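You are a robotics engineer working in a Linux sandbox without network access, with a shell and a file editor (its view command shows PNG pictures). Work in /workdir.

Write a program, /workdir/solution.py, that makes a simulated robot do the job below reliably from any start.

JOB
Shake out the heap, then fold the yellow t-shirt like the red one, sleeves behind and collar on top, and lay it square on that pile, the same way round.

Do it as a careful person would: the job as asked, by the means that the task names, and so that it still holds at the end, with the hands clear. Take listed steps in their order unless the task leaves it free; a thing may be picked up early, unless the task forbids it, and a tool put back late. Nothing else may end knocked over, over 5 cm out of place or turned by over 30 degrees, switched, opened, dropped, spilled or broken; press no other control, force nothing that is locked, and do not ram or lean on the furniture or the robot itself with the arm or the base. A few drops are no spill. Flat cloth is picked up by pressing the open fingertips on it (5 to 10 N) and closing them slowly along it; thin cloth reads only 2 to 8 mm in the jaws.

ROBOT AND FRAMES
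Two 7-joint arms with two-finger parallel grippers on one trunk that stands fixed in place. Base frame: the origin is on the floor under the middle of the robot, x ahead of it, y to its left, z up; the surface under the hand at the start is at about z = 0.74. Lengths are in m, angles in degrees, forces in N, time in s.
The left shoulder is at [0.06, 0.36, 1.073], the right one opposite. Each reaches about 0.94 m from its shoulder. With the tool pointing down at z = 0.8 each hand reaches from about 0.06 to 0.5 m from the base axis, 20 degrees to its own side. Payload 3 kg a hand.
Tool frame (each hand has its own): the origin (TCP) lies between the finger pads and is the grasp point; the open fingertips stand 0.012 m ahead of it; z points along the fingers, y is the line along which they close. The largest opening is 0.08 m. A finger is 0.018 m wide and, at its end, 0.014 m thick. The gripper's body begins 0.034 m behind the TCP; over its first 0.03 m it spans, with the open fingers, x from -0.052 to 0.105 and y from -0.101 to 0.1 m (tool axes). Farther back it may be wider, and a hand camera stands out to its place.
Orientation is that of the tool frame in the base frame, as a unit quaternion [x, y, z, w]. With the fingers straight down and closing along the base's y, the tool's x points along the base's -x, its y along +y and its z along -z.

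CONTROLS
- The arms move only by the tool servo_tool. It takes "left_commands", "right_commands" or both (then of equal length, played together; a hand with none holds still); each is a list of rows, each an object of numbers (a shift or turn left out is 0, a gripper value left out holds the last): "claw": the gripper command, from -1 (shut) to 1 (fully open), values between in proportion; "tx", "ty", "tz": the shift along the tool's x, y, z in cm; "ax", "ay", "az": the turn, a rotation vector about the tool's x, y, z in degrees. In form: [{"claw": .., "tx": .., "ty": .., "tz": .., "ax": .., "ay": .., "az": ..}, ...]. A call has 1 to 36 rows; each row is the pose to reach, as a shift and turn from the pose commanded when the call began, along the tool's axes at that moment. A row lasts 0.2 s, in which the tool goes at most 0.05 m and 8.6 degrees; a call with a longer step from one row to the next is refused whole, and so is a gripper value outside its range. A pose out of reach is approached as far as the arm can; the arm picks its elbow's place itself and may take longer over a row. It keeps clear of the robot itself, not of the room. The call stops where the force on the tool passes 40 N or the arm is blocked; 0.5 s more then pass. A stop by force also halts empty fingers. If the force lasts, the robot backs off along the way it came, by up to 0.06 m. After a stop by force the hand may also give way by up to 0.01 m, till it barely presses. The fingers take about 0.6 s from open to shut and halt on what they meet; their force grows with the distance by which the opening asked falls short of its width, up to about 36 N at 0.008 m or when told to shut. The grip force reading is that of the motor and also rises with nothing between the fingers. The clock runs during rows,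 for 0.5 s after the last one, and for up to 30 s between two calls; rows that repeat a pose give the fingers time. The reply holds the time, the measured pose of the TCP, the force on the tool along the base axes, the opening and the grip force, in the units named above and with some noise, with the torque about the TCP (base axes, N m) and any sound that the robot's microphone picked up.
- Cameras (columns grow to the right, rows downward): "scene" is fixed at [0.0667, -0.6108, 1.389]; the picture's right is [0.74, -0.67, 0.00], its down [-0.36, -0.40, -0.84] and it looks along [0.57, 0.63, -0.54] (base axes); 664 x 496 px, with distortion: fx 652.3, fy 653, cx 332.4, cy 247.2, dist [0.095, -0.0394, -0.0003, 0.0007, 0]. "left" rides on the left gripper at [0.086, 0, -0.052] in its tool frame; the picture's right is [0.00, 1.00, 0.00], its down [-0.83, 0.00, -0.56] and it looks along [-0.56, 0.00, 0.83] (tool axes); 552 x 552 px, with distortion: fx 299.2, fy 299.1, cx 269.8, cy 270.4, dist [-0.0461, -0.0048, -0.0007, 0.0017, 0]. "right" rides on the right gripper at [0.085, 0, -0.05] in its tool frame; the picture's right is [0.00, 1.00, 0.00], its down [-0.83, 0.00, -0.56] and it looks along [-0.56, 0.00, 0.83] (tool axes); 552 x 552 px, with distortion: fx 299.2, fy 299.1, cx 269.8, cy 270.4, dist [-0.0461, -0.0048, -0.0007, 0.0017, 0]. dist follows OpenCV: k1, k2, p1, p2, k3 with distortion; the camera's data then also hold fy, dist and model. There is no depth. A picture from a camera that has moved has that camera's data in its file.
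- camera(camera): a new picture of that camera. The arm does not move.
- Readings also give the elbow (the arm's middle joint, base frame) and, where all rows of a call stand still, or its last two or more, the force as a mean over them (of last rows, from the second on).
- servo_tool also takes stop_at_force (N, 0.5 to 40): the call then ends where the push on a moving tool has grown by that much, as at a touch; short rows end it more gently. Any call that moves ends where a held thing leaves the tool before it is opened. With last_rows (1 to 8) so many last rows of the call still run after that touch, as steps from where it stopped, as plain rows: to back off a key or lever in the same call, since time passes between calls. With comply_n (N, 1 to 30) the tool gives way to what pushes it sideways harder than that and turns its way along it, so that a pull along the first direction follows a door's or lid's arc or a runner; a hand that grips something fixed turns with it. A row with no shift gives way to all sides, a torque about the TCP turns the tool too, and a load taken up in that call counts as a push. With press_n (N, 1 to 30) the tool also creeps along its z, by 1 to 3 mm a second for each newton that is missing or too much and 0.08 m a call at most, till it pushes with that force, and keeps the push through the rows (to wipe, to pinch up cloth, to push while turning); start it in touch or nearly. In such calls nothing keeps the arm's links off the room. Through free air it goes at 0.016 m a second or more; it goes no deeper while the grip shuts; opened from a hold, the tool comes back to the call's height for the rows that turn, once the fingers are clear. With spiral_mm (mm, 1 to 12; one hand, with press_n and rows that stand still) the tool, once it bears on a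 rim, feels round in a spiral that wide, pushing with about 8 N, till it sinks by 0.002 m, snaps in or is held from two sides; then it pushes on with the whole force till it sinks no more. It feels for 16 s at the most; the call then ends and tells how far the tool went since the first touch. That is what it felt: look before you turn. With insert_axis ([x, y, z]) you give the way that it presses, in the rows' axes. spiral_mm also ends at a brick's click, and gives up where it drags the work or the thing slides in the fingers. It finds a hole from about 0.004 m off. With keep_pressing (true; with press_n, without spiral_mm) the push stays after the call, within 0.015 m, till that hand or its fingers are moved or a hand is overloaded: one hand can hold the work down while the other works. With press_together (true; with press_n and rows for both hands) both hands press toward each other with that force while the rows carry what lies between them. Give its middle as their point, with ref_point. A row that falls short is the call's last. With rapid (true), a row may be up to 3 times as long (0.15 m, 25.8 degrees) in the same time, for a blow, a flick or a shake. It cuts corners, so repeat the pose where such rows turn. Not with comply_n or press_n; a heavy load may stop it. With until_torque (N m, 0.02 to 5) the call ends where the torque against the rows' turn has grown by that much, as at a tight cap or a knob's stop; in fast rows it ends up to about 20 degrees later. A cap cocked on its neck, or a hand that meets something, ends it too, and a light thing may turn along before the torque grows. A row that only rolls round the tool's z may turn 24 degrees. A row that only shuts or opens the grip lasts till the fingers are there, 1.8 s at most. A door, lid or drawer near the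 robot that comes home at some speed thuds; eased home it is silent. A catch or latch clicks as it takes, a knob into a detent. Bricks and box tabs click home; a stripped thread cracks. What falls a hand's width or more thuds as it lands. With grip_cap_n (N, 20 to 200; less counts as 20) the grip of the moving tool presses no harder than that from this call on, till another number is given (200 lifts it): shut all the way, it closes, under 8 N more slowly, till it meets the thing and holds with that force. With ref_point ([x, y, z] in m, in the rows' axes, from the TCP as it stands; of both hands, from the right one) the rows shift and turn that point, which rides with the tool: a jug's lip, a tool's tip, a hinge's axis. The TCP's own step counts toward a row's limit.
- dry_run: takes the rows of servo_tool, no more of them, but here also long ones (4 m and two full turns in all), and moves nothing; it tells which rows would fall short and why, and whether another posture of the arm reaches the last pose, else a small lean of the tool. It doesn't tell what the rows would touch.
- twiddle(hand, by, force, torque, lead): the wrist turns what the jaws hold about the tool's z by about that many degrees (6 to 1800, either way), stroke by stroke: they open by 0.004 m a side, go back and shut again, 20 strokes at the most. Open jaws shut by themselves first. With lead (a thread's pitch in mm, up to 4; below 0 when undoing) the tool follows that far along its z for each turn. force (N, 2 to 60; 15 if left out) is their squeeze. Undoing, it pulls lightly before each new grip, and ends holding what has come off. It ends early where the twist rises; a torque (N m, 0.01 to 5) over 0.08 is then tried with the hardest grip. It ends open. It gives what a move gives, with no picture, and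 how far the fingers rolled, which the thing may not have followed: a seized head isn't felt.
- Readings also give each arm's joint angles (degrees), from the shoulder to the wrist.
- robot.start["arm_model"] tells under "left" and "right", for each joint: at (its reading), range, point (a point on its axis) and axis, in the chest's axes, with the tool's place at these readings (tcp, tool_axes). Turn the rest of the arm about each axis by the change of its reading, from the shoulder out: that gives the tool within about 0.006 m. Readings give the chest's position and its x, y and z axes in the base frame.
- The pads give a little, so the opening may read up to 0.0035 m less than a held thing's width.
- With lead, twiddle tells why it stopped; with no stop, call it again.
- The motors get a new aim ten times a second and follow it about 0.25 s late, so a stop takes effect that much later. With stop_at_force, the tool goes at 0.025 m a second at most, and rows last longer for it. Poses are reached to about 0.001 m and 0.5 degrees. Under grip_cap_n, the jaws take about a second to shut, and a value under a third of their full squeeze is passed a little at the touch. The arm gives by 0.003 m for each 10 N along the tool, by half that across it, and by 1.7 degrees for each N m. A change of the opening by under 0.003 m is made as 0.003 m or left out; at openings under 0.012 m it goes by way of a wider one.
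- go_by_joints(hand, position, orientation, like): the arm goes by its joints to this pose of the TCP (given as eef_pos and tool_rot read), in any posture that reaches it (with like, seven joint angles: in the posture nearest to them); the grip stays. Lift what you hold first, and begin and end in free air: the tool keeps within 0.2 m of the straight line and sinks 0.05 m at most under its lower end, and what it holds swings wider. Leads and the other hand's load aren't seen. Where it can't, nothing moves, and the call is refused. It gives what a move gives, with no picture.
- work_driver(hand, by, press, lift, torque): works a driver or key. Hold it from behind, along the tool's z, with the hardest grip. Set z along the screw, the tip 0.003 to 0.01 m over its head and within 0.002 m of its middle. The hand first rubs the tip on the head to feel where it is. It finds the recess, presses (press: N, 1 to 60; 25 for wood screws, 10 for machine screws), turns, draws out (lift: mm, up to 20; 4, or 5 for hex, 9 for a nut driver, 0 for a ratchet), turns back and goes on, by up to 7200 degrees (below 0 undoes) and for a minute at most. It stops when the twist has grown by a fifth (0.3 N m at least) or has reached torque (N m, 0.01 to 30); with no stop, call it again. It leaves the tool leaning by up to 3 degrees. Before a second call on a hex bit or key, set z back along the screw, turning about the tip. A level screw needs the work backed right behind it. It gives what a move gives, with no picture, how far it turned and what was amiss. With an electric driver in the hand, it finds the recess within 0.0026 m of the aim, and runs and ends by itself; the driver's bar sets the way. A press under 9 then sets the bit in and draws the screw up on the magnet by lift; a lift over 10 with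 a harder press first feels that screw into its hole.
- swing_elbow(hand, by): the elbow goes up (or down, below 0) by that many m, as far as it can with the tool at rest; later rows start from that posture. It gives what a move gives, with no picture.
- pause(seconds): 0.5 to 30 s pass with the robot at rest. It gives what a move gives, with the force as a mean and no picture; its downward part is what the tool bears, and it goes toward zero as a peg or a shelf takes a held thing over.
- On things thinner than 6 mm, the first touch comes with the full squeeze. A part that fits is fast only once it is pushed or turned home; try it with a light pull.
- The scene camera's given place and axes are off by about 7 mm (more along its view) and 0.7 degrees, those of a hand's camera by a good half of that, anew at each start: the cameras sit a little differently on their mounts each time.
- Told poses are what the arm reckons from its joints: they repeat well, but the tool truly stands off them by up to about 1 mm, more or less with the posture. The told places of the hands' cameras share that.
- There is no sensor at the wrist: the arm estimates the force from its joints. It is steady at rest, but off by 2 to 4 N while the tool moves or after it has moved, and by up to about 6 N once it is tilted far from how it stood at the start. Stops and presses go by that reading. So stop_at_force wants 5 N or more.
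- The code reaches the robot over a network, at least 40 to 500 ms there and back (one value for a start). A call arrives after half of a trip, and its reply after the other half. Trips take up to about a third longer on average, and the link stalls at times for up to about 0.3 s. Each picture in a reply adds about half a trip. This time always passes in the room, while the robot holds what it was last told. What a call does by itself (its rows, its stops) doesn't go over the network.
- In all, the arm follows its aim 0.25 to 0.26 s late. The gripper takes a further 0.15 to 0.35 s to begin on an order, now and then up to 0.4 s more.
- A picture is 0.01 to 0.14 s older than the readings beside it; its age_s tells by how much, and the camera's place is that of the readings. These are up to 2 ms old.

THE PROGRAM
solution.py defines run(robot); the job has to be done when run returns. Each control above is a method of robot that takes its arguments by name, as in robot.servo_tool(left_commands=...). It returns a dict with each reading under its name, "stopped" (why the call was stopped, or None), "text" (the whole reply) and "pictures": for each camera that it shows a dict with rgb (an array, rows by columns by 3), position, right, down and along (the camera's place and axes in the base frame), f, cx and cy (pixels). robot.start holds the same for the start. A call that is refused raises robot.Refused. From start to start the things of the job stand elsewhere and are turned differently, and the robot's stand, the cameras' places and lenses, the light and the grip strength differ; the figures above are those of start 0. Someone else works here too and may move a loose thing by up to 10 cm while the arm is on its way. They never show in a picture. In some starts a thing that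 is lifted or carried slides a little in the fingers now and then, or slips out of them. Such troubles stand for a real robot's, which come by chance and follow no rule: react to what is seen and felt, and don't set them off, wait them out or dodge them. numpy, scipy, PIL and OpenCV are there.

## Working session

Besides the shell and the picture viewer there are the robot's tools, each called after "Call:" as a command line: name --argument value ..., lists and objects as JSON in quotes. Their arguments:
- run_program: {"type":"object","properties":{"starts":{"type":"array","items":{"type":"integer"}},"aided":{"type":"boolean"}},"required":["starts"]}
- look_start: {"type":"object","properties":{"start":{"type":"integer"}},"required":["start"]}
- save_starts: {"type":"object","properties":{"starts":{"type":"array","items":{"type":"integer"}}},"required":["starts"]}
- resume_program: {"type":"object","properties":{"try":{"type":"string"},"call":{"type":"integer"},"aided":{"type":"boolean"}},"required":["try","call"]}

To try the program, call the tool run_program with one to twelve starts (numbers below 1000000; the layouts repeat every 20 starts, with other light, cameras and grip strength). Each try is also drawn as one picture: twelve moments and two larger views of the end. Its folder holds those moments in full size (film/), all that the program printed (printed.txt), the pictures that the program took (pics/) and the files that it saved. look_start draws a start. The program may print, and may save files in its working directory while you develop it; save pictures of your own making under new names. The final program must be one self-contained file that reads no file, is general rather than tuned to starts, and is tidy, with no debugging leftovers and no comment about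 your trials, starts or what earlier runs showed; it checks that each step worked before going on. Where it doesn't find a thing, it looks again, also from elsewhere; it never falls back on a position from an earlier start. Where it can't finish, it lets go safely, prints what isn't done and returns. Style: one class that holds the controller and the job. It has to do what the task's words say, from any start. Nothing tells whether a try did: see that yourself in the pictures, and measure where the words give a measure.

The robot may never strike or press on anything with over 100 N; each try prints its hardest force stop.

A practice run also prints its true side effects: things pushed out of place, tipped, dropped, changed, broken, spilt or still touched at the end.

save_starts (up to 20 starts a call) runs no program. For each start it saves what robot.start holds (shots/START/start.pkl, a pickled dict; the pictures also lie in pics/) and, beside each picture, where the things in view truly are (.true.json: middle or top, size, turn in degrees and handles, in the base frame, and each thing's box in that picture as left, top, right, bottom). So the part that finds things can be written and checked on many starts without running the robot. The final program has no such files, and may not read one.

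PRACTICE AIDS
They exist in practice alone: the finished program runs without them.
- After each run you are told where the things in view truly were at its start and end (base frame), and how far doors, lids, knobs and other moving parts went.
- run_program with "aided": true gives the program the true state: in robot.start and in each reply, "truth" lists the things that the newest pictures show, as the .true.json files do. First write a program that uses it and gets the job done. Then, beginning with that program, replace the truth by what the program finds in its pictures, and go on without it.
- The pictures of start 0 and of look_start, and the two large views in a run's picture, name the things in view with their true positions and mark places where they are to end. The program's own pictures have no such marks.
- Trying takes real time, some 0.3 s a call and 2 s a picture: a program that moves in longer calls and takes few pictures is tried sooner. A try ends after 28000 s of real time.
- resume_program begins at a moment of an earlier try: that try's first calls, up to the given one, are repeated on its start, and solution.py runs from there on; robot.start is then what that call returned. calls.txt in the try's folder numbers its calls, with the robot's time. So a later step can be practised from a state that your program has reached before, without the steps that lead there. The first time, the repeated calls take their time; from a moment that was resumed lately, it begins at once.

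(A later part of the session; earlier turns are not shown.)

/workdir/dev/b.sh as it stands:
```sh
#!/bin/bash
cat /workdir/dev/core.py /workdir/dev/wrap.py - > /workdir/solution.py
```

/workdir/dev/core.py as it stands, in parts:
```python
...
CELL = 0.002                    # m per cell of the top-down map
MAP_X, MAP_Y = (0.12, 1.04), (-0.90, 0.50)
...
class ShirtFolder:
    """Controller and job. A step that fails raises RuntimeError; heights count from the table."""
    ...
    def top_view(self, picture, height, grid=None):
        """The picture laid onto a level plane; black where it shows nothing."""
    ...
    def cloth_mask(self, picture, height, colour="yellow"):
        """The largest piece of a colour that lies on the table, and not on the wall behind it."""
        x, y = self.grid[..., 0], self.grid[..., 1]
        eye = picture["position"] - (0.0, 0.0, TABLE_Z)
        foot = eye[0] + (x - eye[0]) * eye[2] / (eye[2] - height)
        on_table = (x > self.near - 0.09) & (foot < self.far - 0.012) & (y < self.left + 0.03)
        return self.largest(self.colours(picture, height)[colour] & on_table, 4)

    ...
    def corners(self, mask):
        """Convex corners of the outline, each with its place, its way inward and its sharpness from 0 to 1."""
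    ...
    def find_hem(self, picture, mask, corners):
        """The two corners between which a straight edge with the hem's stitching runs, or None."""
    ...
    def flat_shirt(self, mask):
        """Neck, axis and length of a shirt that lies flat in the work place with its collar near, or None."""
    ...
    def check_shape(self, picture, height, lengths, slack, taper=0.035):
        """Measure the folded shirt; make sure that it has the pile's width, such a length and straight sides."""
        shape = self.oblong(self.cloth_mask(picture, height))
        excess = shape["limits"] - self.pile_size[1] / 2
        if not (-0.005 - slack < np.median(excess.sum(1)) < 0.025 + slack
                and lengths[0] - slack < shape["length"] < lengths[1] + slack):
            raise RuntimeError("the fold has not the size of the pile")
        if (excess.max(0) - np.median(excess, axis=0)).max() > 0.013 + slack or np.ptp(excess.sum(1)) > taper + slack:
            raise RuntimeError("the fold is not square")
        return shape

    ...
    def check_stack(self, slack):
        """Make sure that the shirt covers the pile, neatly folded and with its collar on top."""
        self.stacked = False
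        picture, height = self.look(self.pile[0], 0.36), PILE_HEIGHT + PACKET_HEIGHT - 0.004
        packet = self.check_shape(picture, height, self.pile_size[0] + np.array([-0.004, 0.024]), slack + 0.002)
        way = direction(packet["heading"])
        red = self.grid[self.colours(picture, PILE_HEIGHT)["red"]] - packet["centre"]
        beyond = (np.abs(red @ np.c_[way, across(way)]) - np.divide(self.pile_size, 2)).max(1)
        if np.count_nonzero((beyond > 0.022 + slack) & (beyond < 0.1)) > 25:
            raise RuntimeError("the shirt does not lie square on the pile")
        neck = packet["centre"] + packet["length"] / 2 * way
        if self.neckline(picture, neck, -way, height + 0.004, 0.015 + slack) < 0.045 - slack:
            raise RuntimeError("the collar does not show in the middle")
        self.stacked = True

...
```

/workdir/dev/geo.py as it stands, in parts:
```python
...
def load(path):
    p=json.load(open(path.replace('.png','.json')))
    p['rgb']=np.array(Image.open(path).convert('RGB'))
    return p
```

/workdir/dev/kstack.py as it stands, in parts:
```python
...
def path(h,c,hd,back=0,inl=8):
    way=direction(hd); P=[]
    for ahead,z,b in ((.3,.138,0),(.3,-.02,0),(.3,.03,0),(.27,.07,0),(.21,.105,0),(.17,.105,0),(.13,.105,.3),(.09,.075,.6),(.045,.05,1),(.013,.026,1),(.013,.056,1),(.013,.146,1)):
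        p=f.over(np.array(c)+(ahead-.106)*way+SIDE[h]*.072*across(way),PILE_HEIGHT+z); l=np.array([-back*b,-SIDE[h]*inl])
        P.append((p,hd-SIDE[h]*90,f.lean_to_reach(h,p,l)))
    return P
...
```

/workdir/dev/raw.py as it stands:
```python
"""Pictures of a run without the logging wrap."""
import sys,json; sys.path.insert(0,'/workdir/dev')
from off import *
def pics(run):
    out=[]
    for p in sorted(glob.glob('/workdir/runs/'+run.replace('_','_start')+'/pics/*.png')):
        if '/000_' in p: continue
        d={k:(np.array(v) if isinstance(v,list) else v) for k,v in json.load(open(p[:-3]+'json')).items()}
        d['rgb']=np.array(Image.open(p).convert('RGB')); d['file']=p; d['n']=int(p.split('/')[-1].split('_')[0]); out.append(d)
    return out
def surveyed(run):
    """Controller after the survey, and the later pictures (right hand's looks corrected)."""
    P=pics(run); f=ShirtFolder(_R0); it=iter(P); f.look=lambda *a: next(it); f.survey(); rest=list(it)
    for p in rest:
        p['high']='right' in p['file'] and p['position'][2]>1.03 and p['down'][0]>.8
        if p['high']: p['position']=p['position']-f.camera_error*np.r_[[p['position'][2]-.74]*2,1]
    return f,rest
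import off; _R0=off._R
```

View /workdir/pics/m2.png

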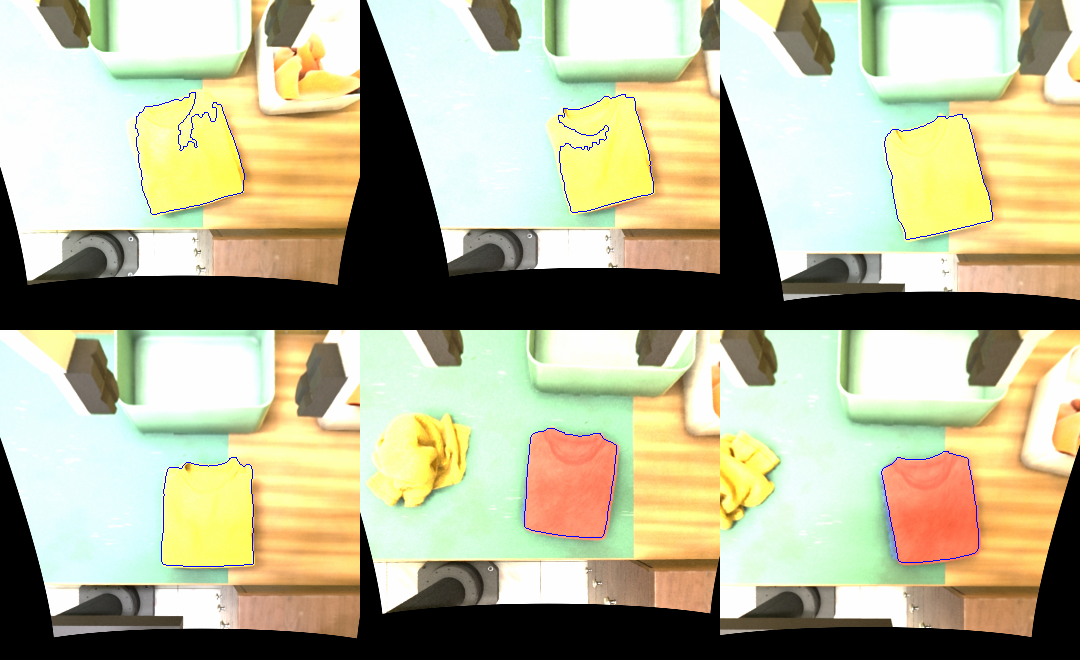

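```bash
cd /workdir; python dev/chk2.py 048; python dev/prof.py 048
```

```text
135 224 pile 209x169 | before len 236 wid+ 15 max 21 bump 3 ptp 12 | after len 125 wid+ 52 max 56 bump 4 ptp 14
135 387 pile 209x169 | before len 222 wid+ 6 max 14 bump 5 ptp 16 | after len 222 wid+ 12 max 16 bump 3 ptp 6
135    end len 224 wid+ 12 max 18 bump 3 ptp 8
136 169 pile 211x172 | before len 216 wid+ 2 max 10 bump 5 ptp 16 | after len 214 wid+ 6 max 13 bump 4 ptp 10
136    end len 215 wid+ 8 max 12 bump 2 ptp 8
138 174 pile 208x169 | before len 220 wid+ 7 max 13 bump 4 ptp 20 | after len 215 wid+ 11 max 11 bump 2 ptp 8
138    end len 217 wid+ 13 max 13 bump 2 ptp 8
139 171 pile 208x169 | before len 220 wid+ 9 max 13 bump 2 ptp 14 | after len 213 wid+ 11 max 15 bump 2 ptp 4
139    end len 216 wid+ 13 max 16 bump 3 ptp 5
140 138 pile 207x169 | before len 216 wid+ 9 max 15 bump 4 ptp 16 | after len 208 wid+ 13 max 22 bump 6 ptp 18
140    end len 210 wid+ 10 max 22 bump 7 ptp 18
141 135 pile 213x173 | before len 227 wid+ 22 max 28 bump 4 ptp 26 | after len 222 wid+ 25 max 31 bump 4 ptp 16
141    end len 226 wid+ 27 max 33 bump 5 ptp 20
142 137 pile 211x170 | before len 232 wid+ 8 max 16 bump 6 ptp 18 | after len 227 wid+ 13 max 19 bump 5 ptp 10
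142    end len 228 wid+ 11 max 19 bump 7 ptp 11
144    end len 221 wid+ 18 max 22 bump 3 ptp 6
146 136 pile 209x170 | before len 218 wid+ 6 max 14 bump 5 ptp 12 | after len 212 wid+ 14 max 16 bump 2 ptp 6
146    end len 216 wid+ 16 max 18 bump 2 ptp 4
147 171 pile 212x171 | before len 229 wid+ 3 max 9 bump 4 ptp 16 | after len 222 wid+ 7 max 9 bump 2 ptp 6
147    end len 224 wid+ 7 max 10 bump 2 ptp 6
135 1 | L427 185 189 185 189 195 189 184 179 168 | L238 169 189 187 185 177 | L125 137 198 224 208 191
135 1 | L435 182 179 172 173 175 175 174 167 152 | L224 182 184 176 172 172 | L222 183 183 179 179 185
136 1 | L436 170 168 172 174 176 172 172 166 158 | L218 183 185 179 173 169 | L214 183 185 179 175 179
138 1 | L438 170 168 172 176 180 176 168 164 152 | L221 182 180 176 172 164 | L215 184 180 180 180 172
139 1 | L442 178 170 168 166 166 160 154 140 128 | L223 178 180 182 170 176 | L213 174 182 184 178 180
140 0 | L434 170 172 172 174 180 180 178 174 168 | L218 180 184 182 174 168 | L208 176 182 186 176 174
141 0 | L436 184 184 184 186 188 188 188 184 182 | L231 194 202 196 190 174 | L222 195 203 199 198 185
142 0 | L437 176 176 174 174 178 180 174 170 166 | L235 180 184 182 173 169 | L227 177 185 183 179 179
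146 0 | L436 178 174 174 174 178 180 178 172 164 | L219 186 184 180 178 174 | L212 181 185 185 183 187
147 1 | L441 172 172 172 172 170 168 166 160 152 | L230 180 182 176 166 166 | L222 176 180 180 176 180
mean 048 0 | L436 177 177 176 177 181 182 180 175 170 | L226 185 189 185 179 171 | L217 182 189 188 184 181
  sd 048 0 | L1 5 5 5 5 4 3 5 5 7 | L7 6 8 7 7 3 | L8 8 8 6 8 5
mean 048 1 | L436 176 174 174 175 177 173 170 163 152 | L226 179 183 179 173 171 | L202 173 185 188 183 181
  sd 048 1 | L5 6 7 5 7 9 9 9 12 12 | L7 5 3 4 6 5 | L35 17 6 16 12 6
```

View /workdir/pics/e.png

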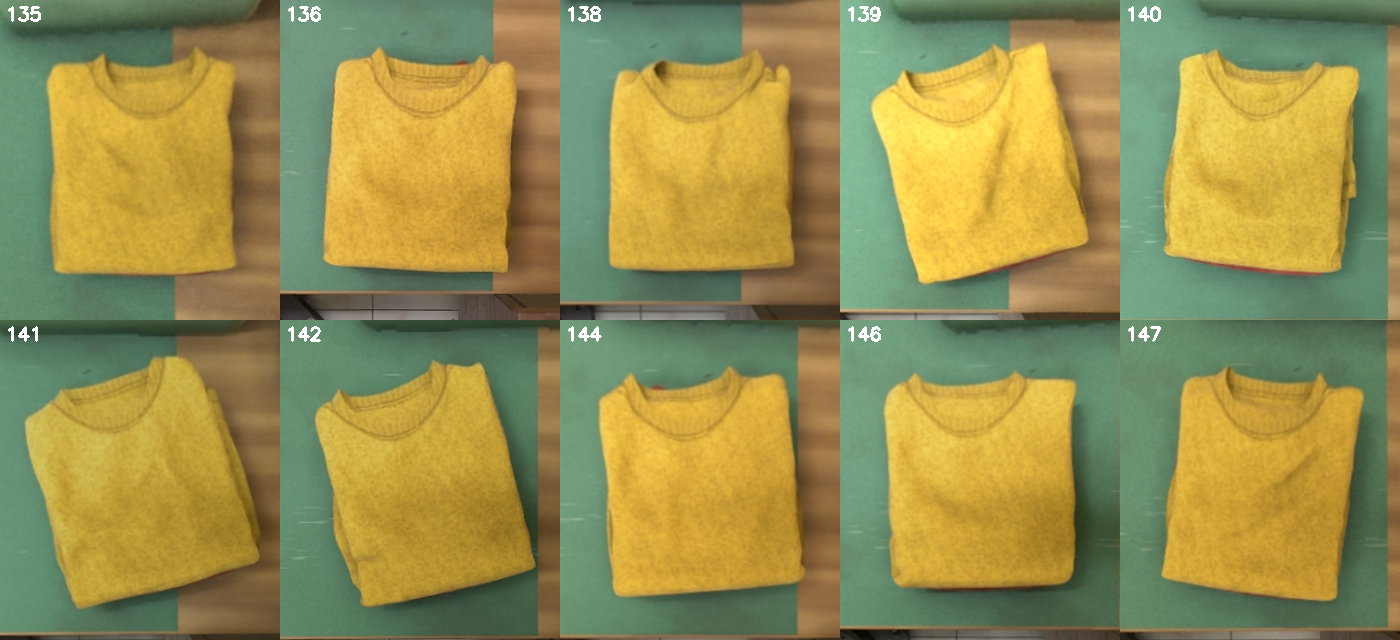

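```bash
cd /workdir; (python dev/chk2.py 042 | grep -v ' end ') ; (python dev/chk2.py 047)
```

```text
112 169 pile 208x168 | before len 224 wid+ 16 max 26 bump 7 ptp 28 | after len 217 wid+ 24 max 26 bump 4 ptp 12
113 138 pile 209x171 | before len 232 wid+ 12 max 24 bump 6 ptp 22 | after len 245 wid+ 20 max 23 bump 3 ptp 8
113 301 pile 209x171 | before len 224 wid+ 24 max 30 bump 6 ptp 18 | after len 225 wid+ 29 max 32 bump 3 ptp 6
113 474 pile 209x171 | before len 219 wid+ 18 max 20 bump 3 ptp 10 | after len 216 wid+ 17 max 17 bump 2 ptp 4
114 149 pile 213x174 | before len 232 wid+ 8 max 18 bump 5 ptp 14 | after len 237 wid+ 19 max 23 bump 2 ptp 8
115 172 pile 209x168 | before len 230 wid+ 16 max 24 bump 9 ptp 30 | after len 222 wid+ 20 max 26 bump 3 ptp 8
116 170 pile 209x170 | before len 225 wid+ 8 max 17 bump 6 ptp 16 | after len 223 wid+ 14 max 16 bump 3 ptp 7
118 171 pile 212x173 | before len 224 wid+ 14 max 22 bump 4 ptp 20 | after len 219 wid+ 19 max 21 bump 1 ptp 6
119 172 pile 208x170 | before len 220 wid+ 7 max 11 bump 4 ptp 12 | after len 210 wid+ 9 max 13 bump 2 ptp 6
120 136 pile 210x169 | before len 228 wid+ 17 max 23 bump 4 ptp 20 | after len 220 wid+ 23 max 27 bump 2 ptp 8
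121 258 pile 211x171 | before len 222 wid+ 20 max 30 bump 6 ptp 18 | after len 215 wid+ 21 max 27 bump 4 ptp 8
122 136 pile 212x171 | before len 216 wid+ 10 max 20 bump 5 ptp 20 | after len 218 wid+ 18 max 24 bump 3 ptp 14
123 139 pile 211x172 | before len 230 wid+ 18 max 20 bump 2 ptp 8 | after len 223 wid+ 25 max 29 bump 3 ptp 8
124 139 pile 211x171 | before len 242 wid+ 9 max 19 bump 7 ptp 28 | after len 232 wid+ 14 max 18 bump 3 ptp 10
124    end len 232 wid+ 18 max 22 bump 3 ptp 12
125 173 pile 214x173 | before len 239 wid+ 7 max 11 bump 5 ptp 11 | after len 238 wid+ 10 max 12 bump 1 ptp 4
125    end len 240 wid+ 10 max 13 bump 2 ptp 5
126 138 pile 209x170 | before len 239 wid+ 2 max 10 bump 4 ptp 20 | after len 229 wid+ 8 max 10 bump 1 ptp 8
126    end len 230 wid+ 8 max 10 bump 2 ptp 6
127 169 pile 211x171 | before len 222 wid+ 5 max 13 bump 5 ptp 26 | after len 219 wid+ 11 max 19 bump 4 ptp 14
127    end len 221 wid+ 14 max 19 bump 3 ptp 10
128 169 pile 211x171 | before len 222 wid+ 9 max 13 bump 5 ptp 24 | after len 221 wid+ 11 max 19 bump 7 ptp 14
128    end len 223 wid+ 13 max 19 bump 9 ptp 12
129 142 pile 216x175 | before len 233 wid+ 14 max 28 bump 8 ptp 20 | after len 235 wid+ 21 max 25 bump 3 ptp 8
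129    end len 229 wid+ 22 max 27 bump 3 ptp 10
130 283 pile 210x171 | before len 236 wid+ 5 max 16 bump 7 ptp 22 | after len 234 wid+ 18 max 23 bump 3 ptp 9
130    end len 232 wid+ 21 max 22 bump 2 ptp 5
131 173 pile 211x171 | before len 234 wid+ 3 max 15 bump 7 ptp 22 | after len 229 wid+ 8 max 16 bump 5 ptp 12
131    end len 232 wid+ 11 max 18 bump 4 ptp 12
132 168 pile 209x168 | before len 222 wid+ 6 max 10 bump 3 ptp 14 | after len 221 wid+ 5 max 9 bump 3 ptp 9
132    end len 220 wid+ 6 max 10 bump 2 ptp 10
133 135 pile 211x173 | before len 225 wid+ 3 max 19 bump 9 ptp 26 | after len 226 wid+ 11 max 17 bump 3 ptp 9
133    end len 224 wid+ 11 max 16 bump 4 ptp 8
134 142 pile 210x170 | before len 220 wid+ 22 max 28 bump 4 ptp 14 | after len 219 wid+ 29 max 31 bump 3 ptp 6
134 279 pile 210x170 | before len 240 wid+ 4 max 8 bump 3 ptp 8 | after len 235 wid+ 15 max 19 bump 4 ptp 12
134    end len 230 wid+ 21 max 22 bump 5 ptp 11
137 137 pile 208x170 | before len 230 wid+ 5 max 14 bump 6 ptp 20 | after len 217 wid+ 14 max 15 bump 2 ptp 5
137    end len 217 wid+ 12 max 16 bump 3 ptp 6
```

```bash
cd /workdir; diff dev/core7.py dev/core8.py; python - <<'E'
p='/workdir/dev/core.py'; s=open(p).read()
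s=s.replace("np.median(excess.sum(1)) < 0.025 + slack","np.median(excess.sum(1)) < 0.021 + slack")
s=s.replace("self.pile_size[0] + np.array([-0.004, 0.024])","self.pile_size[0] + np.array([-0.004, 0.022])")
open(p,'w').write(s)
E
awk 'length>120' dev/core.py; cat dev/mock2.py | head -60
```

```text
672c672
<             target = 0.11 * axis + (2 * (fold - (0.008 if shirt["turned"] else 0.003)) - width) * out
---
>             target = 0.11 * axis + (2 * (fold - (0.008 if shirt["turned"] else 0.005)) - width) * out
716c716
<                          neck + (2 * self.pile_size[0] + 0.044) * axis + SIDE[h] * 0.073 * across(axis),
---
>                          neck + (2 * self.pile_size[0] + 0.037) * axis + SIDE[h] * 0.073 * across(axis),
"""Scripted world: polygons change as the program acts; checks for Python errors, row limits and reach."""
import sys,os,numpy as np,cv2
sys.path.insert(0,'/workdir/dev')
from kin import Kin
os.makedirs('/tmp/mock',exist_ok=True); os.chdir('/tmp/mock')
exec(compile(open('/workdir/solution.py').read(),'solution.py','exec'))
near,left=float(sys.argv[1]),float(sys.argv[2]); mid=min(left-.235,0)
m=Kin(0,near+.57,left,0.05); W=dict(stage=0,pile=np.array([near+.165,float(sys.argv[3])]),h=10.)
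def draw():
    t=np.full((1200,1600,3),120,np.uint8)
    def poly(P,c,th=0):
        P=np.array([[(0.6-y)*1000,(1.2-x)*1000] for x,y in P]).astype('i4')
        cv2.polylines(t,[P],False,c,th) if th else cv2.fillPoly(t,[P],c)
    poly([(near,left),(near+.57,left),(near+.57,-1),(near,-1)],(100,160,120))
    u=direction(W['h']); v=across(u); k=1.1
    poly([W['pile']+a*.103*k*u+b*.083*k*v for a,b in((1,1),(1,-1),(-1,-1),(-1,1))],(200,70,60))
    Y=(230,180,50); D=(150,110,30); N=np.array([near+.01,mid]); s=W['stage']
    def sym(half): poly([N+p for p in half+[(a,-b) for a,b in half[::-1]]],Y)
    if s==0: poly([(.45,-.05),(.62,-.12),(.58,-.24),(.44,-.15)],Y)
    elif s==1: sym([(.03,.22),(.1,.16),(.33,.16)]); poly([N+(.315,.16),N+(.315,-.16)],D,2)
    elif s in(2,4):
        sym([(.012,.03),(0,.053),(.05,.16),(.105,.2),(.175,.16),(.43,.16)])
        if s==2: poly([N+(.07-.065*(1-np.cos(a)),.06*np.sin(a)) for a in np.linspace(-1.2,1.2,20)],D,2)
    elif s==3: x=min(near+.24,.56); poly([(x-.16,.02),(x+.16,.02),(x+.16,-.2),(x-.2,-.25)],Y)
    elif s in(5,6): sym([(.012,.03),(0,.053),(.05,.16),(.105,.2),(.175,.16),(.43,.09)]) if s==6 else sym([(.012,.03),(0,.053),(.05,.16),(.105,.2),(.175,.16),(.43,.16)])
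    elif s in(7,8): sym([(.012,.03),(0,.053),(.02,.09),(.43,.09)])
    elif s==9: sym([(.23,.09),(.43,.09),(.45,.053),(.44,.03)])
    else: poly([W['pile']+a*.108*k*u+b*.09*k*v for a,b in((1,1),(1,-1),(-1,-1),(-1,1))],Y)
    m.tex=t
draw(); px,f=begin(m)
lg=f.let_go
def let_go(*a,**k): lg(*a,**k); W['stage']+=1; draw()
f.let_go=let_go; f.has_moved=lambda *a:False
pp=f.push_pile
def push(mask,goal,angle): pp(mask,goal,angle); W['pile']=np.array(goal); W['h']=angle; draw()
f.push_pile=push
f.do_job(); print('stage',W['stage'],'time',m.t,'least clearance',m.least)
```

```bash
cd /workdir; sed -i 's/(2 \* self.pile_size\[0\] + 0.037)/(2 * self.pile_size[0] + 0.039)/' dev/core.py; cp dev/core.py dev/core9.py; cp dev/core.py solution.py; python -m pyflakes solution.py 2>/dev/null; python -c "import ast;ast.parse(open('solution.py').read())"
```

```text
(no output)
```

Call:
run_program --starts '[143,145,148,149,150,151,152,153,154,155,156,157]'

```text
start 143: the program ran to its end; ended at 2586 s after 1290 calls; force stops 2, the hardest at 40 N; side effects: none; picture: runs/055_start143/film.png
truly, at the start (base frame, m): yellow t-shirt middle [0.48, -0.131, 0.772], its own corners (two of the hem, then the upper outer ends) [[0.401, -0.136, 0.741], [0.473, -0.126, 0.741], [0.529, -0.229, 0.741], [0.425, -0.054, 0.741]], the middle of its top edge [0.564, -0.153, 0.745], 20% lying open; folded red t-shirt middle [0.416, -0.557, 0.771], turned -100.0 degrees; folded blue t-shirt middle [0.426, -0.56, 0.75], turned -103.0 degrees; green washing tub middle [0.727, -0.563, 0.782], turned -89.0 degrees
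truly, at the end (base frame, m): yellow t-shirt middle [0.399, 0.007, 0.746], its own corners (two of the hem, then the upper outer ends) [[0.627, 0.131, 0.742], [0.563, -0.184, 0.752], [0.311, -0.199, 0.741], [0.333, 0.253, 0.747]], the middle of its top edge [0.391, 0.017, 0.746], 71% lying open; folded red t-shirt middle [0.416, -0.557, 0.771], turned -100.0 degrees; folded blue t-shirt middle [0.426, -0.56, 0.75], turned -103.0 degrees
Trouble: the shirt does not come to lie flat
Trouble: the shirt does not come to lie flat
Trouble: the shirt does not come to lie flat
Trouble: the shirt does not come to lie flat
Trouble: the shirt does not come to lie flat
Not done: the yellow t-shirt does not lie neatly folded on the pile.

start 145: the program ran to its end; ended at 353 s after 156 calls; force stops 0; side effects: none; picture: runs/055_start145/film.png
truly, at the start (base frame, m): yellow t-shirt middle [0.474, -0.149, 0.772], its own corners (two of the hem, then the upper outer ends) [[0.553, -0.144, 0.741], [0.481, -0.154, 0.741], [0.425, -0.051, 0.741], [0.529, -0.226, 0.741]], the middle of its top edge [0.39, -0.127, 0.745], 20% lying open; folded red t-shirt middle [0.433, -0.584, 0.771], turned -68.0 degrees; folded blue t-shirt middle [0.441, -0.576, 0.75], turned -70.0 degrees; green washing tub middle [0.72, -0.59, 0.782], turned -91.0 degrees
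truly, at the end (base frame, m): yellow t-shirt middle [0.421, -0.581, 0.795], its own corners (two of the hem, then the upper outer ends) [[0.481, -0.547, 0.796], [0.48, -0.559, 0.791], [0.447, -0.581, 0.793], [0.479, -0.597, 0.808]], the middle of its top edge [0.532, -0.544, 0.782], 28% lying open; folded red t-shirt middle [0.423, -0.582, 0.771], turned -69.0 degrees; folded blue t-shirt middle [0.431, -0.58, 0.75], turned -70.0 degrees
Done: the yellow t-shirt lies folded on the pile.

start 148: the program ran to its end; ended at 339 s after 155 calls; force stops 0; side effects: none; picture: runs/055_start148/film.png
truly, at the start (base frame, m): yellow t-shirt middle [0.474, -0.199, 0.772], its own corners (two of the hem, then the upper outer ends) [[0.553, -0.194, 0.741], [0.481, -0.204, 0.741], [0.425, -0.101, 0.741], [0.529, -0.276, 0.741]], the middle of its top edge [0.39, -0.177, 0.745], 20% lying open; folded red t-shirt middle [0.414, -0.604, 0.771], turned -79.0 degrees; folded blue t-shirt middle [0.425, -0.592, 0.75], turned -82.0 degrees
truly, at the end (base frame, m): yellow t-shirt middle [0.399, -0.605, 0.795], its own corners (two of the hem, then the upper outer ends) [[0.48, -0.594, 0.788], [0.476, -0.611, 0.787], [0.411, -0.651, 0.795], [0.406, -0.593, 0.786]], the middle of its top edge [0.509, -0.584, 0.783], 27% lying open; folded red t-shirt middle [0.404, -0.602, 0.771], turned -82.0 degrees; folded blue t-shirt middle [0.414, -0.595, 0.75], turned -83.0 degrees
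Done: the yellow t-shirt lies folded on the pile.

start 149: the program ran to its end; ended at 282 s after 128 calls; force stops 0; side effects: none; picture: runs/055_start149/film.png
truly, at the start (base frame, m): yellow t-shirt middle [0.48, -0.131, 0.772], its own corners (two of the hem, then the upper outer ends) [[0.401, -0.135, 0.741], [0.473, -0.126, 0.741], [0.53, -0.229, 0.741], [0.425, -0.054, 0.741]], the middle of its top edge [0.564, -0.152, 0.745], 20% lying open; folded red t-shirt middle [0.424, -0.566, 0.771], turned -82.0 degrees; folded blue t-shirt middle [0.436, -0.556, 0.75], turned -85.0 degrees; light switch rocker middle [0.833, 0.1, 1.193], turned to 7.0 degrees (shut -7.0, open 7.0); green washing tub middle [0.716, -0.537, 0.782], turned -92.0 degrees
truly, at the end (base frame, m): yellow t-shirt middle [0.416, -0.565, 0.794], its own corners (two of the hem, then the upper outer ends) [[0.492, -0.543, 0.791], [0.499, -0.576, 0.792], [0.451, -0.533, 0.795], [0.446, -0.589, 0.804]], the middle of its top edge [0.519, -0.556, 0.783], 27% lying open; folded red t-shirt middle [0.417, -0.56, 0.771], turned -84.0 degrees; folded blue t-shirt middle [0.426, -0.555, 0.75], turned -85.0 degrees
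truly, parts that move: light switch rocker turns from -7 (shut) to 7 (open) degrees: 7 at the start, 7 to 7 on the way, 7 at the end
Done: the yellow t-shirt lies folded on the pile.

start 150: the program ran to its end; ended at 318 s after 154 calls; force stops 0; side effects: none; picture: runs/055_start150/film.png
truly, at the start (base frame, m): yellow t-shirt middle [0.474, -0.099, 0.772], its own corners (two of the hem, then the upper outer ends) [[0.553, -0.094, 0.741], [0.481, -0.104, 0.741], [0.425, -0.001, 0.741], [0.529, -0.176, 0.741]], the middle of its top edge [0.39, -0.077, 0.745], 20% lying open; folded red t-shirt middle [0.432, -0.51, 0.771], turned -79.0 degrees; folded blue t-shirt middle [0.443, -0.498, 0.75], turned -81.0 degrees; green washing tub middle [0.712, -0.481, 0.782], turned -89.0 degrees
truly, at the end (base frame, m): yellow t-shirt middle [0.423, -0.509, 0.796], its own corners (two of the hem, then the upper outer ends) [[0.485, -0.483, 0.785], [0.481, -0.514, 0.788], [0.445, -0.503, 0.795], [0.477, -0.544, 0.813]], the middle of its top edge [0.543, -0.485, 0.783], 28% lying open; folded red t-shirt middle [0.435, -0.502, 0.771], turned -79.0 degrees; folded blue t-shirt middle [0.444, -0.495, 0.75], turned -80.0 degrees
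Done: the yellow t-shirt lies folded on the pile.

start 151: the program ran to its end; ended at 311 s after 156 calls; force stops 0; side effects: none; picture: runs/055_start151/film.png
truly, at the start (base frame, m): yellow t-shirt middle [0.474, -0.149, 0.772], its own corners (two of the hem, then the upper outer ends) [[0.553, -0.144, 0.741], [0.481, -0.154, 0.741], [0.425, -0.051, 0.741], [0.529, -0.226, 0.741]], the middle of its top edge [0.39, -0.127, 0.745], 20% lying open; folded red t-shirt middle [0.428, -0.581, 0.771], turned -76.0 degrees; folded blue t-shirt middle [0.438, -0.568, 0.75], turned -79.0 degrees
truly, at the end (base frame, m): yellow t-shirt middle [0.414, -0.584, 0.796], its own corners (two of the hem, then the upper outer ends) [[0.47, -0.564, 0.788], [0.488, -0.591, 0.785], [0.441, -0.616, 0.798], [0.462, -0.602, 0.816]], the middle of its top edge [0.529, -0.56, 0.782], 27% lying open; folded red t-shirt middle [0.418, -0.579, 0.771], turned -79.0 degrees; folded blue t-shirt middle [0.432, -0.572, 0.75], turned -78.0 degrees
Done: the yellow t-shirt lies folded on the pile.

start 152: the program ran to its end; ended at 307 s after 154 calls; force stops 0; side effects: none; picture: runs/055_start152/film.png
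truly, at the start (base frame, m): yellow t-shirt middle [0.474, -0.149, 0.772], its own corners (two of the hem, then the upper outer ends) [[0.553, -0.144, 0.741], [0.481, -0.154, 0.741], [0.425, -0.051, 0.741], [0.529, -0.226, 0.741]], the middle of its top edge [0.39, -0.127, 0.745], 20% lying open; folded red t-shirt middle [0.448, -0.468, 0.771], turned -93.0 degrees; folded blue t-shirt middle [0.458, -0.468, 0.75], turned -96.0 degrees
truly, at the end (base frame, m): yellow t-shirt middle [0.441, -0.462, 0.794], its own corners (two of the hem, then the upper outer ends) [[0.514, -0.452, 0.79], [0.509, -0.481, 0.794], [0.468, -0.517, 0.793], [0.488, -0.427, 0.804]], the middle of its top edge [0.559, -0.467, 0.783], 28% lying open; folded red t-shirt middle [0.451, -0.46, 0.771], turned -95.0 degrees; folded blue t-shirt middle [0.46, -0.464, 0.75], turned -95.0 degrees
Done: the yellow t-shirt lies folded on the pile.

start 153: the program ran to its end; ended at 593 s after 288 calls; force stops 0; side effects: none; picture: runs/055_start153/film.png
truly, at the start (base frame, m): yellow t-shirt middle [0.53, -0.08, 0.772], its own corners (two of the hem, then the upper outer ends) [[0.451, -0.085, 0.741], [0.523, -0.076, 0.741], [0.579, -0.179, 0.741], [0.475, -0.004, 0.741]], the middle of its top edge [0.614, -0.102, 0.745], 20% lying open; folded red t-shirt middle [0.464, -0.474, 0.771], turned -96.0 degrees; folded blue t-shirt middle [0.474, -0.477, 0.75], turned -99.0 degrees; green washing tub middle [0.773, -0.484, 0.782], turned -91.0 degrees
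truly, at the end (base frame, m): yellow t-shirt middle [0.453, -0.47, 0.794], its own corners (two of the hem, then the upper outer ends) [[0.532, -0.484, 0.787], [0.522, -0.516, 0.789], [0.501, -0.458, 0.791], [0.476, -0.529, 0.796]], the middle of its top edge [0.565, -0.474, 0.783], 28% lying open; folded red t-shirt middle [0.457, -0.468, 0.771], turned -100.0 degrees; folded blue t-shirt middle [0.462, -0.476, 0.75], turned -101.0 degrees
Trouble: the collar does not show in the middle
Done: the yellow t-shirt lies folded on the pile.

start 154: the program ran to its end; ended at 271 s after 128 calls; force stops 0; side effects: none; picture: runs/055_start154/film.png
truly, at the start (base frame, m): yellow t-shirt middle [0.48, -0.131, 0.772], its own corners (two of the hem, then the upper outer ends) [[0.401, -0.136, 0.741], [0.473, -0.126, 0.741], [0.529, -0.229, 0.741], [0.425, -0.054, 0.741]], the middle of its top edge [0.564, -0.153, 0.745], 20% lying open; folded red t-shirt middle [0.412, -0.573, 0.771], turned -99.0 degrees; folded blue t-shirt middle [0.422, -0.576, 0.75], turned -101.0 degrees; green washing tub middle [0.719, -0.531, 0.782], turned -89.0 degrees
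truly, at the end (base frame, m): yellow t-shirt middle [0.406, -0.57, 0.793], its own corners (two of the hem, then the upper outer ends) [[0.486, -0.551, 0.79], [0.471, -0.604, 0.789], [0.455, -0.53, 0.791], [0.427, -0.63, 0.795]], the middle of its top edge [0.521, -0.592, 0.783], 29% lying open; folded red t-shirt middle [0.414, -0.569, 0.771], turned -101.0 degrees; folded blue t-shirt middle [0.42, -0.577, 0.75], turned -101.0 degrees
Done: the yellow t-shirt lies folded on the pile.

start 155: the program ran to its end; ended at 320 s after 156 calls; force stops 0; side effects: none; picture: runs/055_start155/film.png
truly, at the start (base frame, m): yellow t-shirt middle [0.474, -0.199, 0.772], its own corners (two of the hem, then the upper outer ends) [[0.553, -0.194, 0.741], [0.481, -0.204, 0.741], [0.425, -0.101, 0.741], [0.529, -0.276, 0.741]], the middle of its top edge [0.39, -0.177, 0.745], 20% lying open; folded red t-shirt middle [0.451, -0.628, 0.771], turned -89.0 degrees; folded blue t-shirt middle [0.461, -0.624, 0.75], turned -91.0 degrees; green washing tub middle [0.727, -0.6, 0.782], turned -87.0 degrees
truly, at the end (base frame, m): yellow t-shirt middle [0.45, -0.619, 0.794], its own corners (two of the hem, then the upper outer ends) [[0.519, -0.61, 0.787], [0.525, -0.63, 0.79], [0.484, -0.59, 0.799], [0.497, -0.625, 0.806]], the middle of its top edge [0.568, -0.616, 0.783], 27% lying open; folded red t-shirt middle [0.459, -0.62, 0.771], turned -91.0 degrees; folded blue t-shirt middle [0.466, -0.62, 0.75], turned -91.0 degrees
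Done: the yellow t-shirt lies folded on the pile.

start 156: the program ran to its end; ended at 311 s after 153 calls; force stops 0; side effects: none; picture: runs/055_start156/film.png
truly, at the start (base frame, m): yellow t-shirt middle [0.524, -0.149, 0.772], its own corners (two of the hem, then the upper outer ends) [[0.603, -0.144, 0.741], [0.531, -0.154, 0.741], [0.475, -0.051, 0.741], [0.579, -0.226, 0.741]], the middle of its top edge [0.44, -0.127, 0.745], 20% lying open; folded red t-shirt middle [0.452, -0.527, 0.771], turned -89.0 degrees; folded blue t-shirt middle [0.462, -0.523, 0.75], turned -91.0 degrees
truly, at the end (base frame, m): yellow t-shirt middle [0.431, -0.533, 0.796], its own corners (two of the hem, then the upper outer ends) [[0.494, -0.54, 0.787], [0.488, -0.523, 0.792], [0.436, -0.577, 0.795], [0.457, -0.593, 0.804]], the middle of its top edge [0.55, -0.531, 0.783], 25% lying open; folded red t-shirt middle [0.445, -0.526, 0.771], turned -91.0 degrees; folded blue t-shirt middle [0.451, -0.526, 0.75], turned -91.0 degrees
Done: the yellow t-shirt lies folded on the pile.

start 157: the program ran to its end; ended at 259 s after 124 calls; force stops 0; side effects: none; picture: runs/055_start157/film.png
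truly, at the start (base frame, m): yellow t-shirt middle [0.58, -0.13, 0.772], its own corners (two of the hem, then the upper outer ends) [[0.501, -0.135, 0.741], [0.573, -0.126, 0.741], [0.63, -0.229, 0.741], [0.525, -0.054, 0.741]], the middle of its top edge [0.664, -0.152, 0.745], 20% lying open; folded red t-shirt middle [0.517, -0.471, 0.771], turned -91.0 degrees; folded blue t-shirt middle [0.527, -0.469, 0.75], turned -93.0 degrees
truly, at the end (base frame, m): yellow t-shirt middle [0.499, -0.473, 0.795], its own corners (two of the hem, then the upper outer ends) [[0.571, -0.46, 0.79], [0.582, -0.482, 0.798], [0.494, -0.544, 0.792], [0.525, -0.457, 0.796]], the middle of its top edge [0.605, -0.491, 0.783], 26% lying open; folded red t-shirt middle [0.497, -0.469, 0.771], turned -92.0 degrees; folded blue t-shirt middle [0.505, -0.47, 0.75], turned -93.0 degrees
Done: the yellow t-shirt lies folded on the pile.
```

```bash
cd /workdir; timeout 100 python dev/chk2.py 055; ls runs/055_start143/pics | wc -l; cat runs/055_start143/calls.txt | head -80 | cut -c1-160
```

```text
143    end len 289 wid+ 118 max 192 bump 46 ptp 84
145 175 pile 212x171 | before len 231 wid+ 3 max 11 bump 5 ptp 20 | after len 223 wid+ 7 max 11 bump 2 ptp 8
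145    end len 225 wid+ 8 max 12 bump 2 ptp 8
148 172 pile 210x171 | before len 220 wid+ -3 max 3 bump 4 ptp 12 | after len 214 wid+ 7 max 9 bump 2 ptp 6
148    end len 217 wid+ 9 max 11 bump 2 ptp 6
149 142 pile 211x172 | before len 219 wid+ 10 max 18 bump 5 ptp 14 | after len 211 wid+ 18 max 22 bump 3 ptp 6
149    end len 213 wid+ 19 max 23 bump 2 ptp 6
150 171 pile 213x173 | before len 226 wid+ 3 max 11 bump 6 ptp 20 | after len 228 wid+ 11 max 17 bump 5 ptp 13
150    end len 228 wid+ 12 max 18 bump 5 ptp 16
151 171 pile 212x171 | before len 219 wid+ -3 max 7 bump 5 ptp 20 | after len 215 wid+ 5 max 11 bump 3 ptp 10
151    end len 217 wid+ 6 max 13 bump 4 ptp 10
152 171 pile 211x170 | before len 223 wid+ 8 max 18 bump 6 ptp 22 | after len 219 wid+ 12 max 14 bump 3 ptp 7
152    end len 222 wid+ 14 max 18 bump 3 ptp 8
153 137 pile 207x169 | before len 219 wid+ 7 max 20 bump 14 ptp 18 | after len 216 wid+ 11 max 18 bump 4 ptp 11
153 317 pile 207x169 | before len 214 wid+ 14 max 22 bump 5 ptp 18 | after len 212 wid+ 15 max 19 bump 3 ptp 10
153    end len 213 wid+ 18 max 21 bump 2 ptp 10
154 143 pile 209x170 | before len 225 wid+ 8 max 15 bump 6 ptp 20 | after len 221 wid+ 15 max 21 bump 4 ptp 10
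154    end len 219 wid+ 18 max 21 bump 4 ptp 7
155 174 pile 211x170 | before len 223 wid+ 2 max 16 bump 8 ptp 20 | after len 222 wid+ 10 max 14 bump 3 ptp 6
155    end len 222 wid+ 12 max 16 bump 4 ptp 6
156 170 pile 207x168 | before len 223 wid+ -4 max 2 bump 5 ptp 14 | after len 215 wid+ -4 max -0 bump 3 ptp 6
156    end len 218 wid+ -4 max 2 bump 3 ptp 6
157 136 pile 207x168 | before len 229 wid+ -4 max 4 bump 5 ptp 16 | after len 216 wid+ 6 max 10 bump 3 ptp 8
157    end len 217 wid+ 6 max 10 bump 3 ptp 8
426
1 3.4 s servo_tool
2 3.5 s camera
3 6.4 s servo_tool
4 6.5 s camera
5 8.2 s servo_tool
6 8.2 s camera
7 10.5 s servo_tool
8 10.6 s camera
9 12.1 s servo_tool
10 12.2 s camera
11 14.5 s servo_tool
12 14.6 s camera
13 16.7 s servo_tool
14 18.3 s go_by_joints
15 22.2 s go_by_joints
16 24.1 s servo_tool
17 24.2 s camera
18 25.3 s servo_tool
19 29.6 s servo_tool
20 32.6 s servo_tool
21 39.3 s servo_tool
22 41.0 s servo_tool
23 44.2 s servo_tool
24 49.0 s servo_tool
25 51.7 s servo_tool
26 51.8 s camera
27 54.7 s servo_tool
28 56.7 s go_by_joints
29 58.7 s servo_tool
30 58.8 s camera
31 60.1 s servo_tool
32 64.4 s servo_tool
33 66.7 s servo_tool
34 69.3 s servo_tool
35 71.0 s servo_tool
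36 74.2 s servo_tool
37 76.6 s servo_tool
38 79.2 s servo_tool
39 79.3 s camera
40 81.2 s servo_tool
41 83.3 s servo_tool
42 83.4 s camera
43 84.6 s servo_tool
44 88.9 s servo_tool
45 91.1 s servo_tool
46 94.5 s servo_tool
47 96.2 s servo_tool
48 99.4 s servo_tool
49 101.8 s servo_tool
50 104.4 s servo_tool
51 104.5 s camera
52 106.6 s servo_tool
53 108.5 s servo_tool
54 108.6 s camera
55 109.8 s servo_tool
56 113.7 s servo_tool
57 115.9 s servo_tool
58 118.5 s servo_tool
59 120.2 s servo_tool
60 123.4 s servo_tool
61 125.8 s servo_tool
62 128.4 s servo_tool
63 128.5 s camera
64 130.6 s servo_tool
65 132.7 s servo_tool
66 132.8 s camera
67 134.0 s servo_tool
68 137.8 s servo_tool
69 140.0 s servo_tool
70 142.8 s servo_tool
71 144.4 s servo_tool
72 147.7 s servo_tool
73 150.1 s servo_tool
74 152.5 s servo_tool
75 152.6 s camera
76 154.7 s servo_tool
77 155.8 s go_by_joints
78 157.7 s servo_tool
79 157.8 s camera
80 159.0 s servo_tool
```

View /workdir/runs/055_start143/film.png

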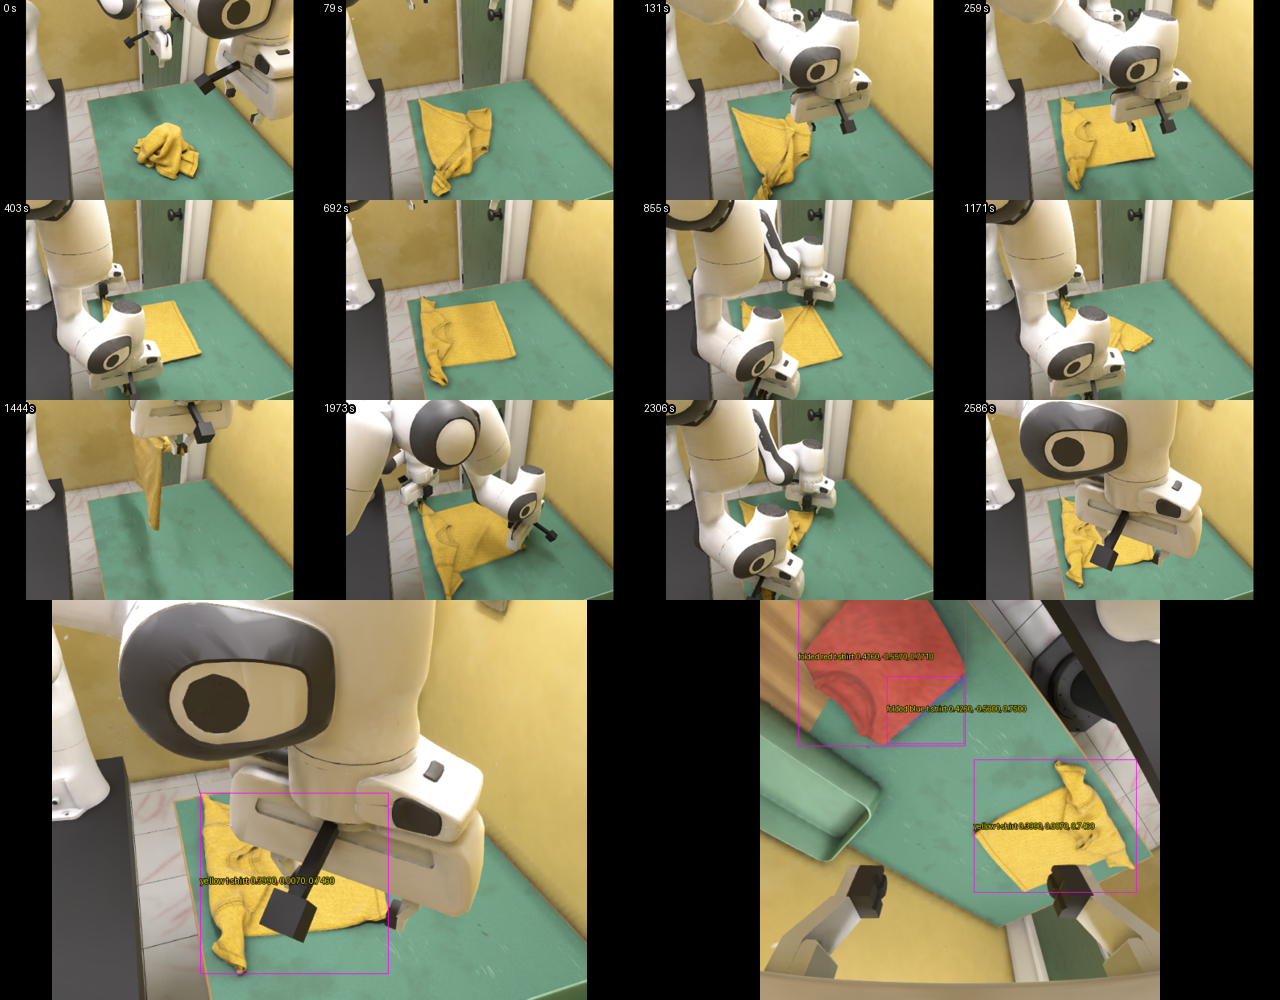

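View /workdir/pics/e.png

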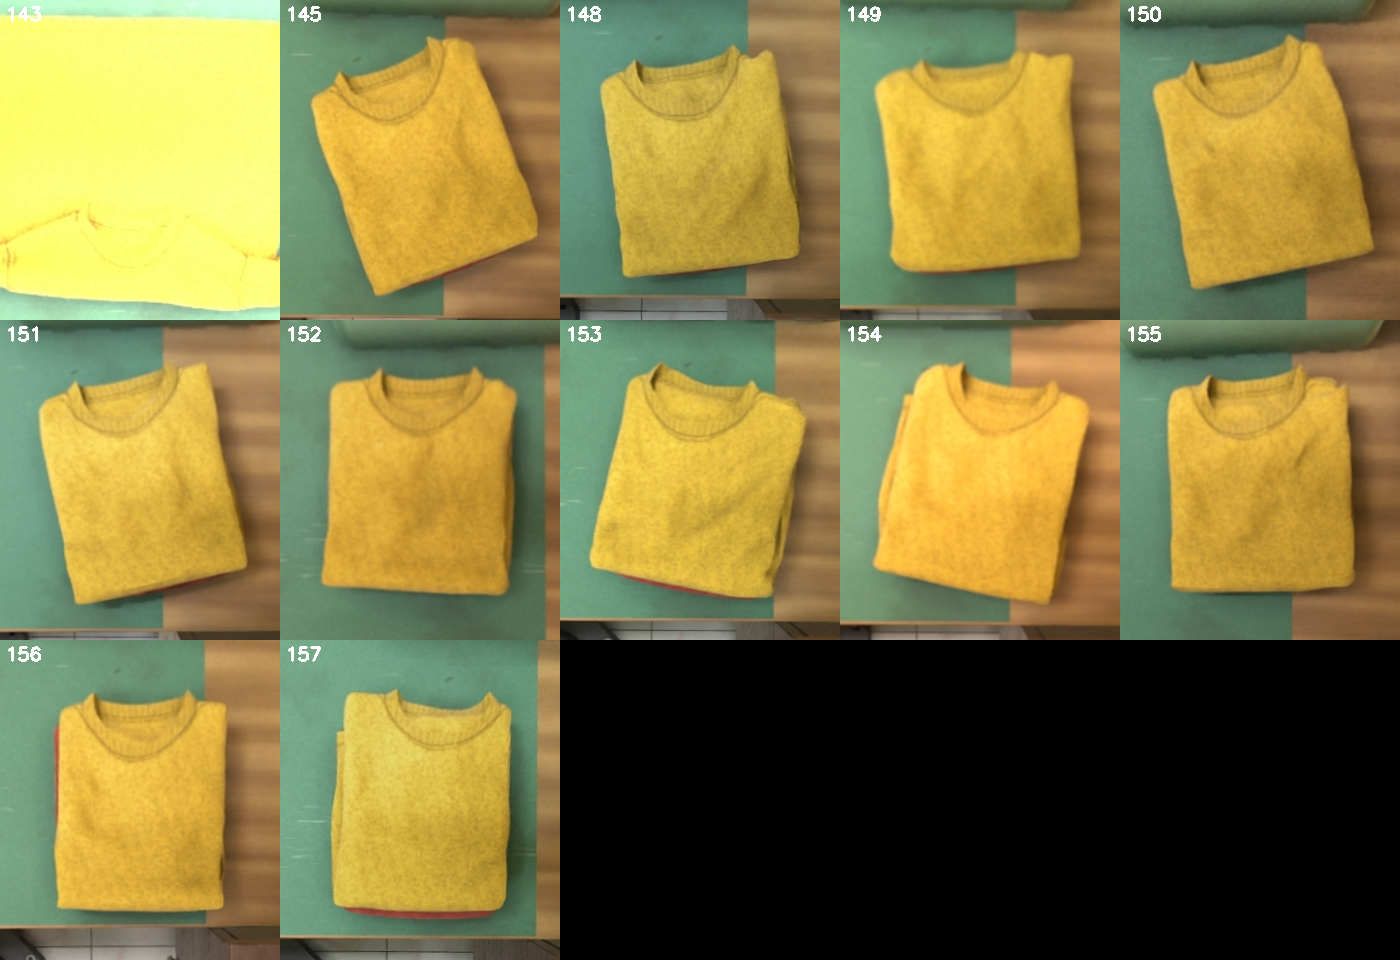

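```bash
cd /workdir/dev; cat > v143.py <<'E'
from raw import *
import pickle,os
if os.path.exists('/tmp/p143.pkl'):
    d,O=pickle.load(open('/tmp/p143.pkl','rb')); f=ShirtFolder(_R0 if '_R0' in globals() else __import__('raw')._R0); f.__dict__.update(d)
else:
    f,P=surveyed('055_143'); O=[p for p in P if p['high'] and p['position'][2]>1.28]
    pickle.dump(({k:getattr(f,k) for k in ('near','far','left','middle','camera_error')},O),open('/tmp/p143.pkl','wb'))
if __name__=='__main__':
    print(f.near,f.far,f.left,f.camera_error,len(O)); T=[]
    for p in O[:18]:
        m=f.cloth_mask(p,.005); v=np.ascontiguousarray(f.top_view(p,.005).astype('u1')); cs,_=cv2.findContours(m.astype('u1'),0,1); cv2.drawContours(v,cs,-1,(0,0,255),1)
        c=f.corners(m); h=f.find_hem(p,m,c)
        for a in h or []: cv2.circle(v,(int((a['at'][1]-MAP_Y[0])/CELL),int((a['at'][0]-MAP_X[0])/CELL)),5,(255,0,0),2)
        T.append(v[40:340,290:610][::-1,::-1]); print(p['n'],bool(h),bool(f.flat_shirt(m)))
    Image.fromarray(np.vstack([np.hstack(T[i:i+6]) for i in (0,6,12)])).save('/workdir/pics/m.png')
E
timeout 200 python v143.py
```

```text
0.2628228095059575 0.8418748132170297 0.26826680470215375 [ 0.00801847  0.00751303 -0.00668239] 100
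14 False False
33 False False
51 False False
67 False False
82 False False
97 False False
1012 False False
1025 False False
1039 False False
1051 False False
1065 False False
1078 False False
1091 False False
1105 False False
1119 False False
1131 False False
113 False False
1144 False False
```

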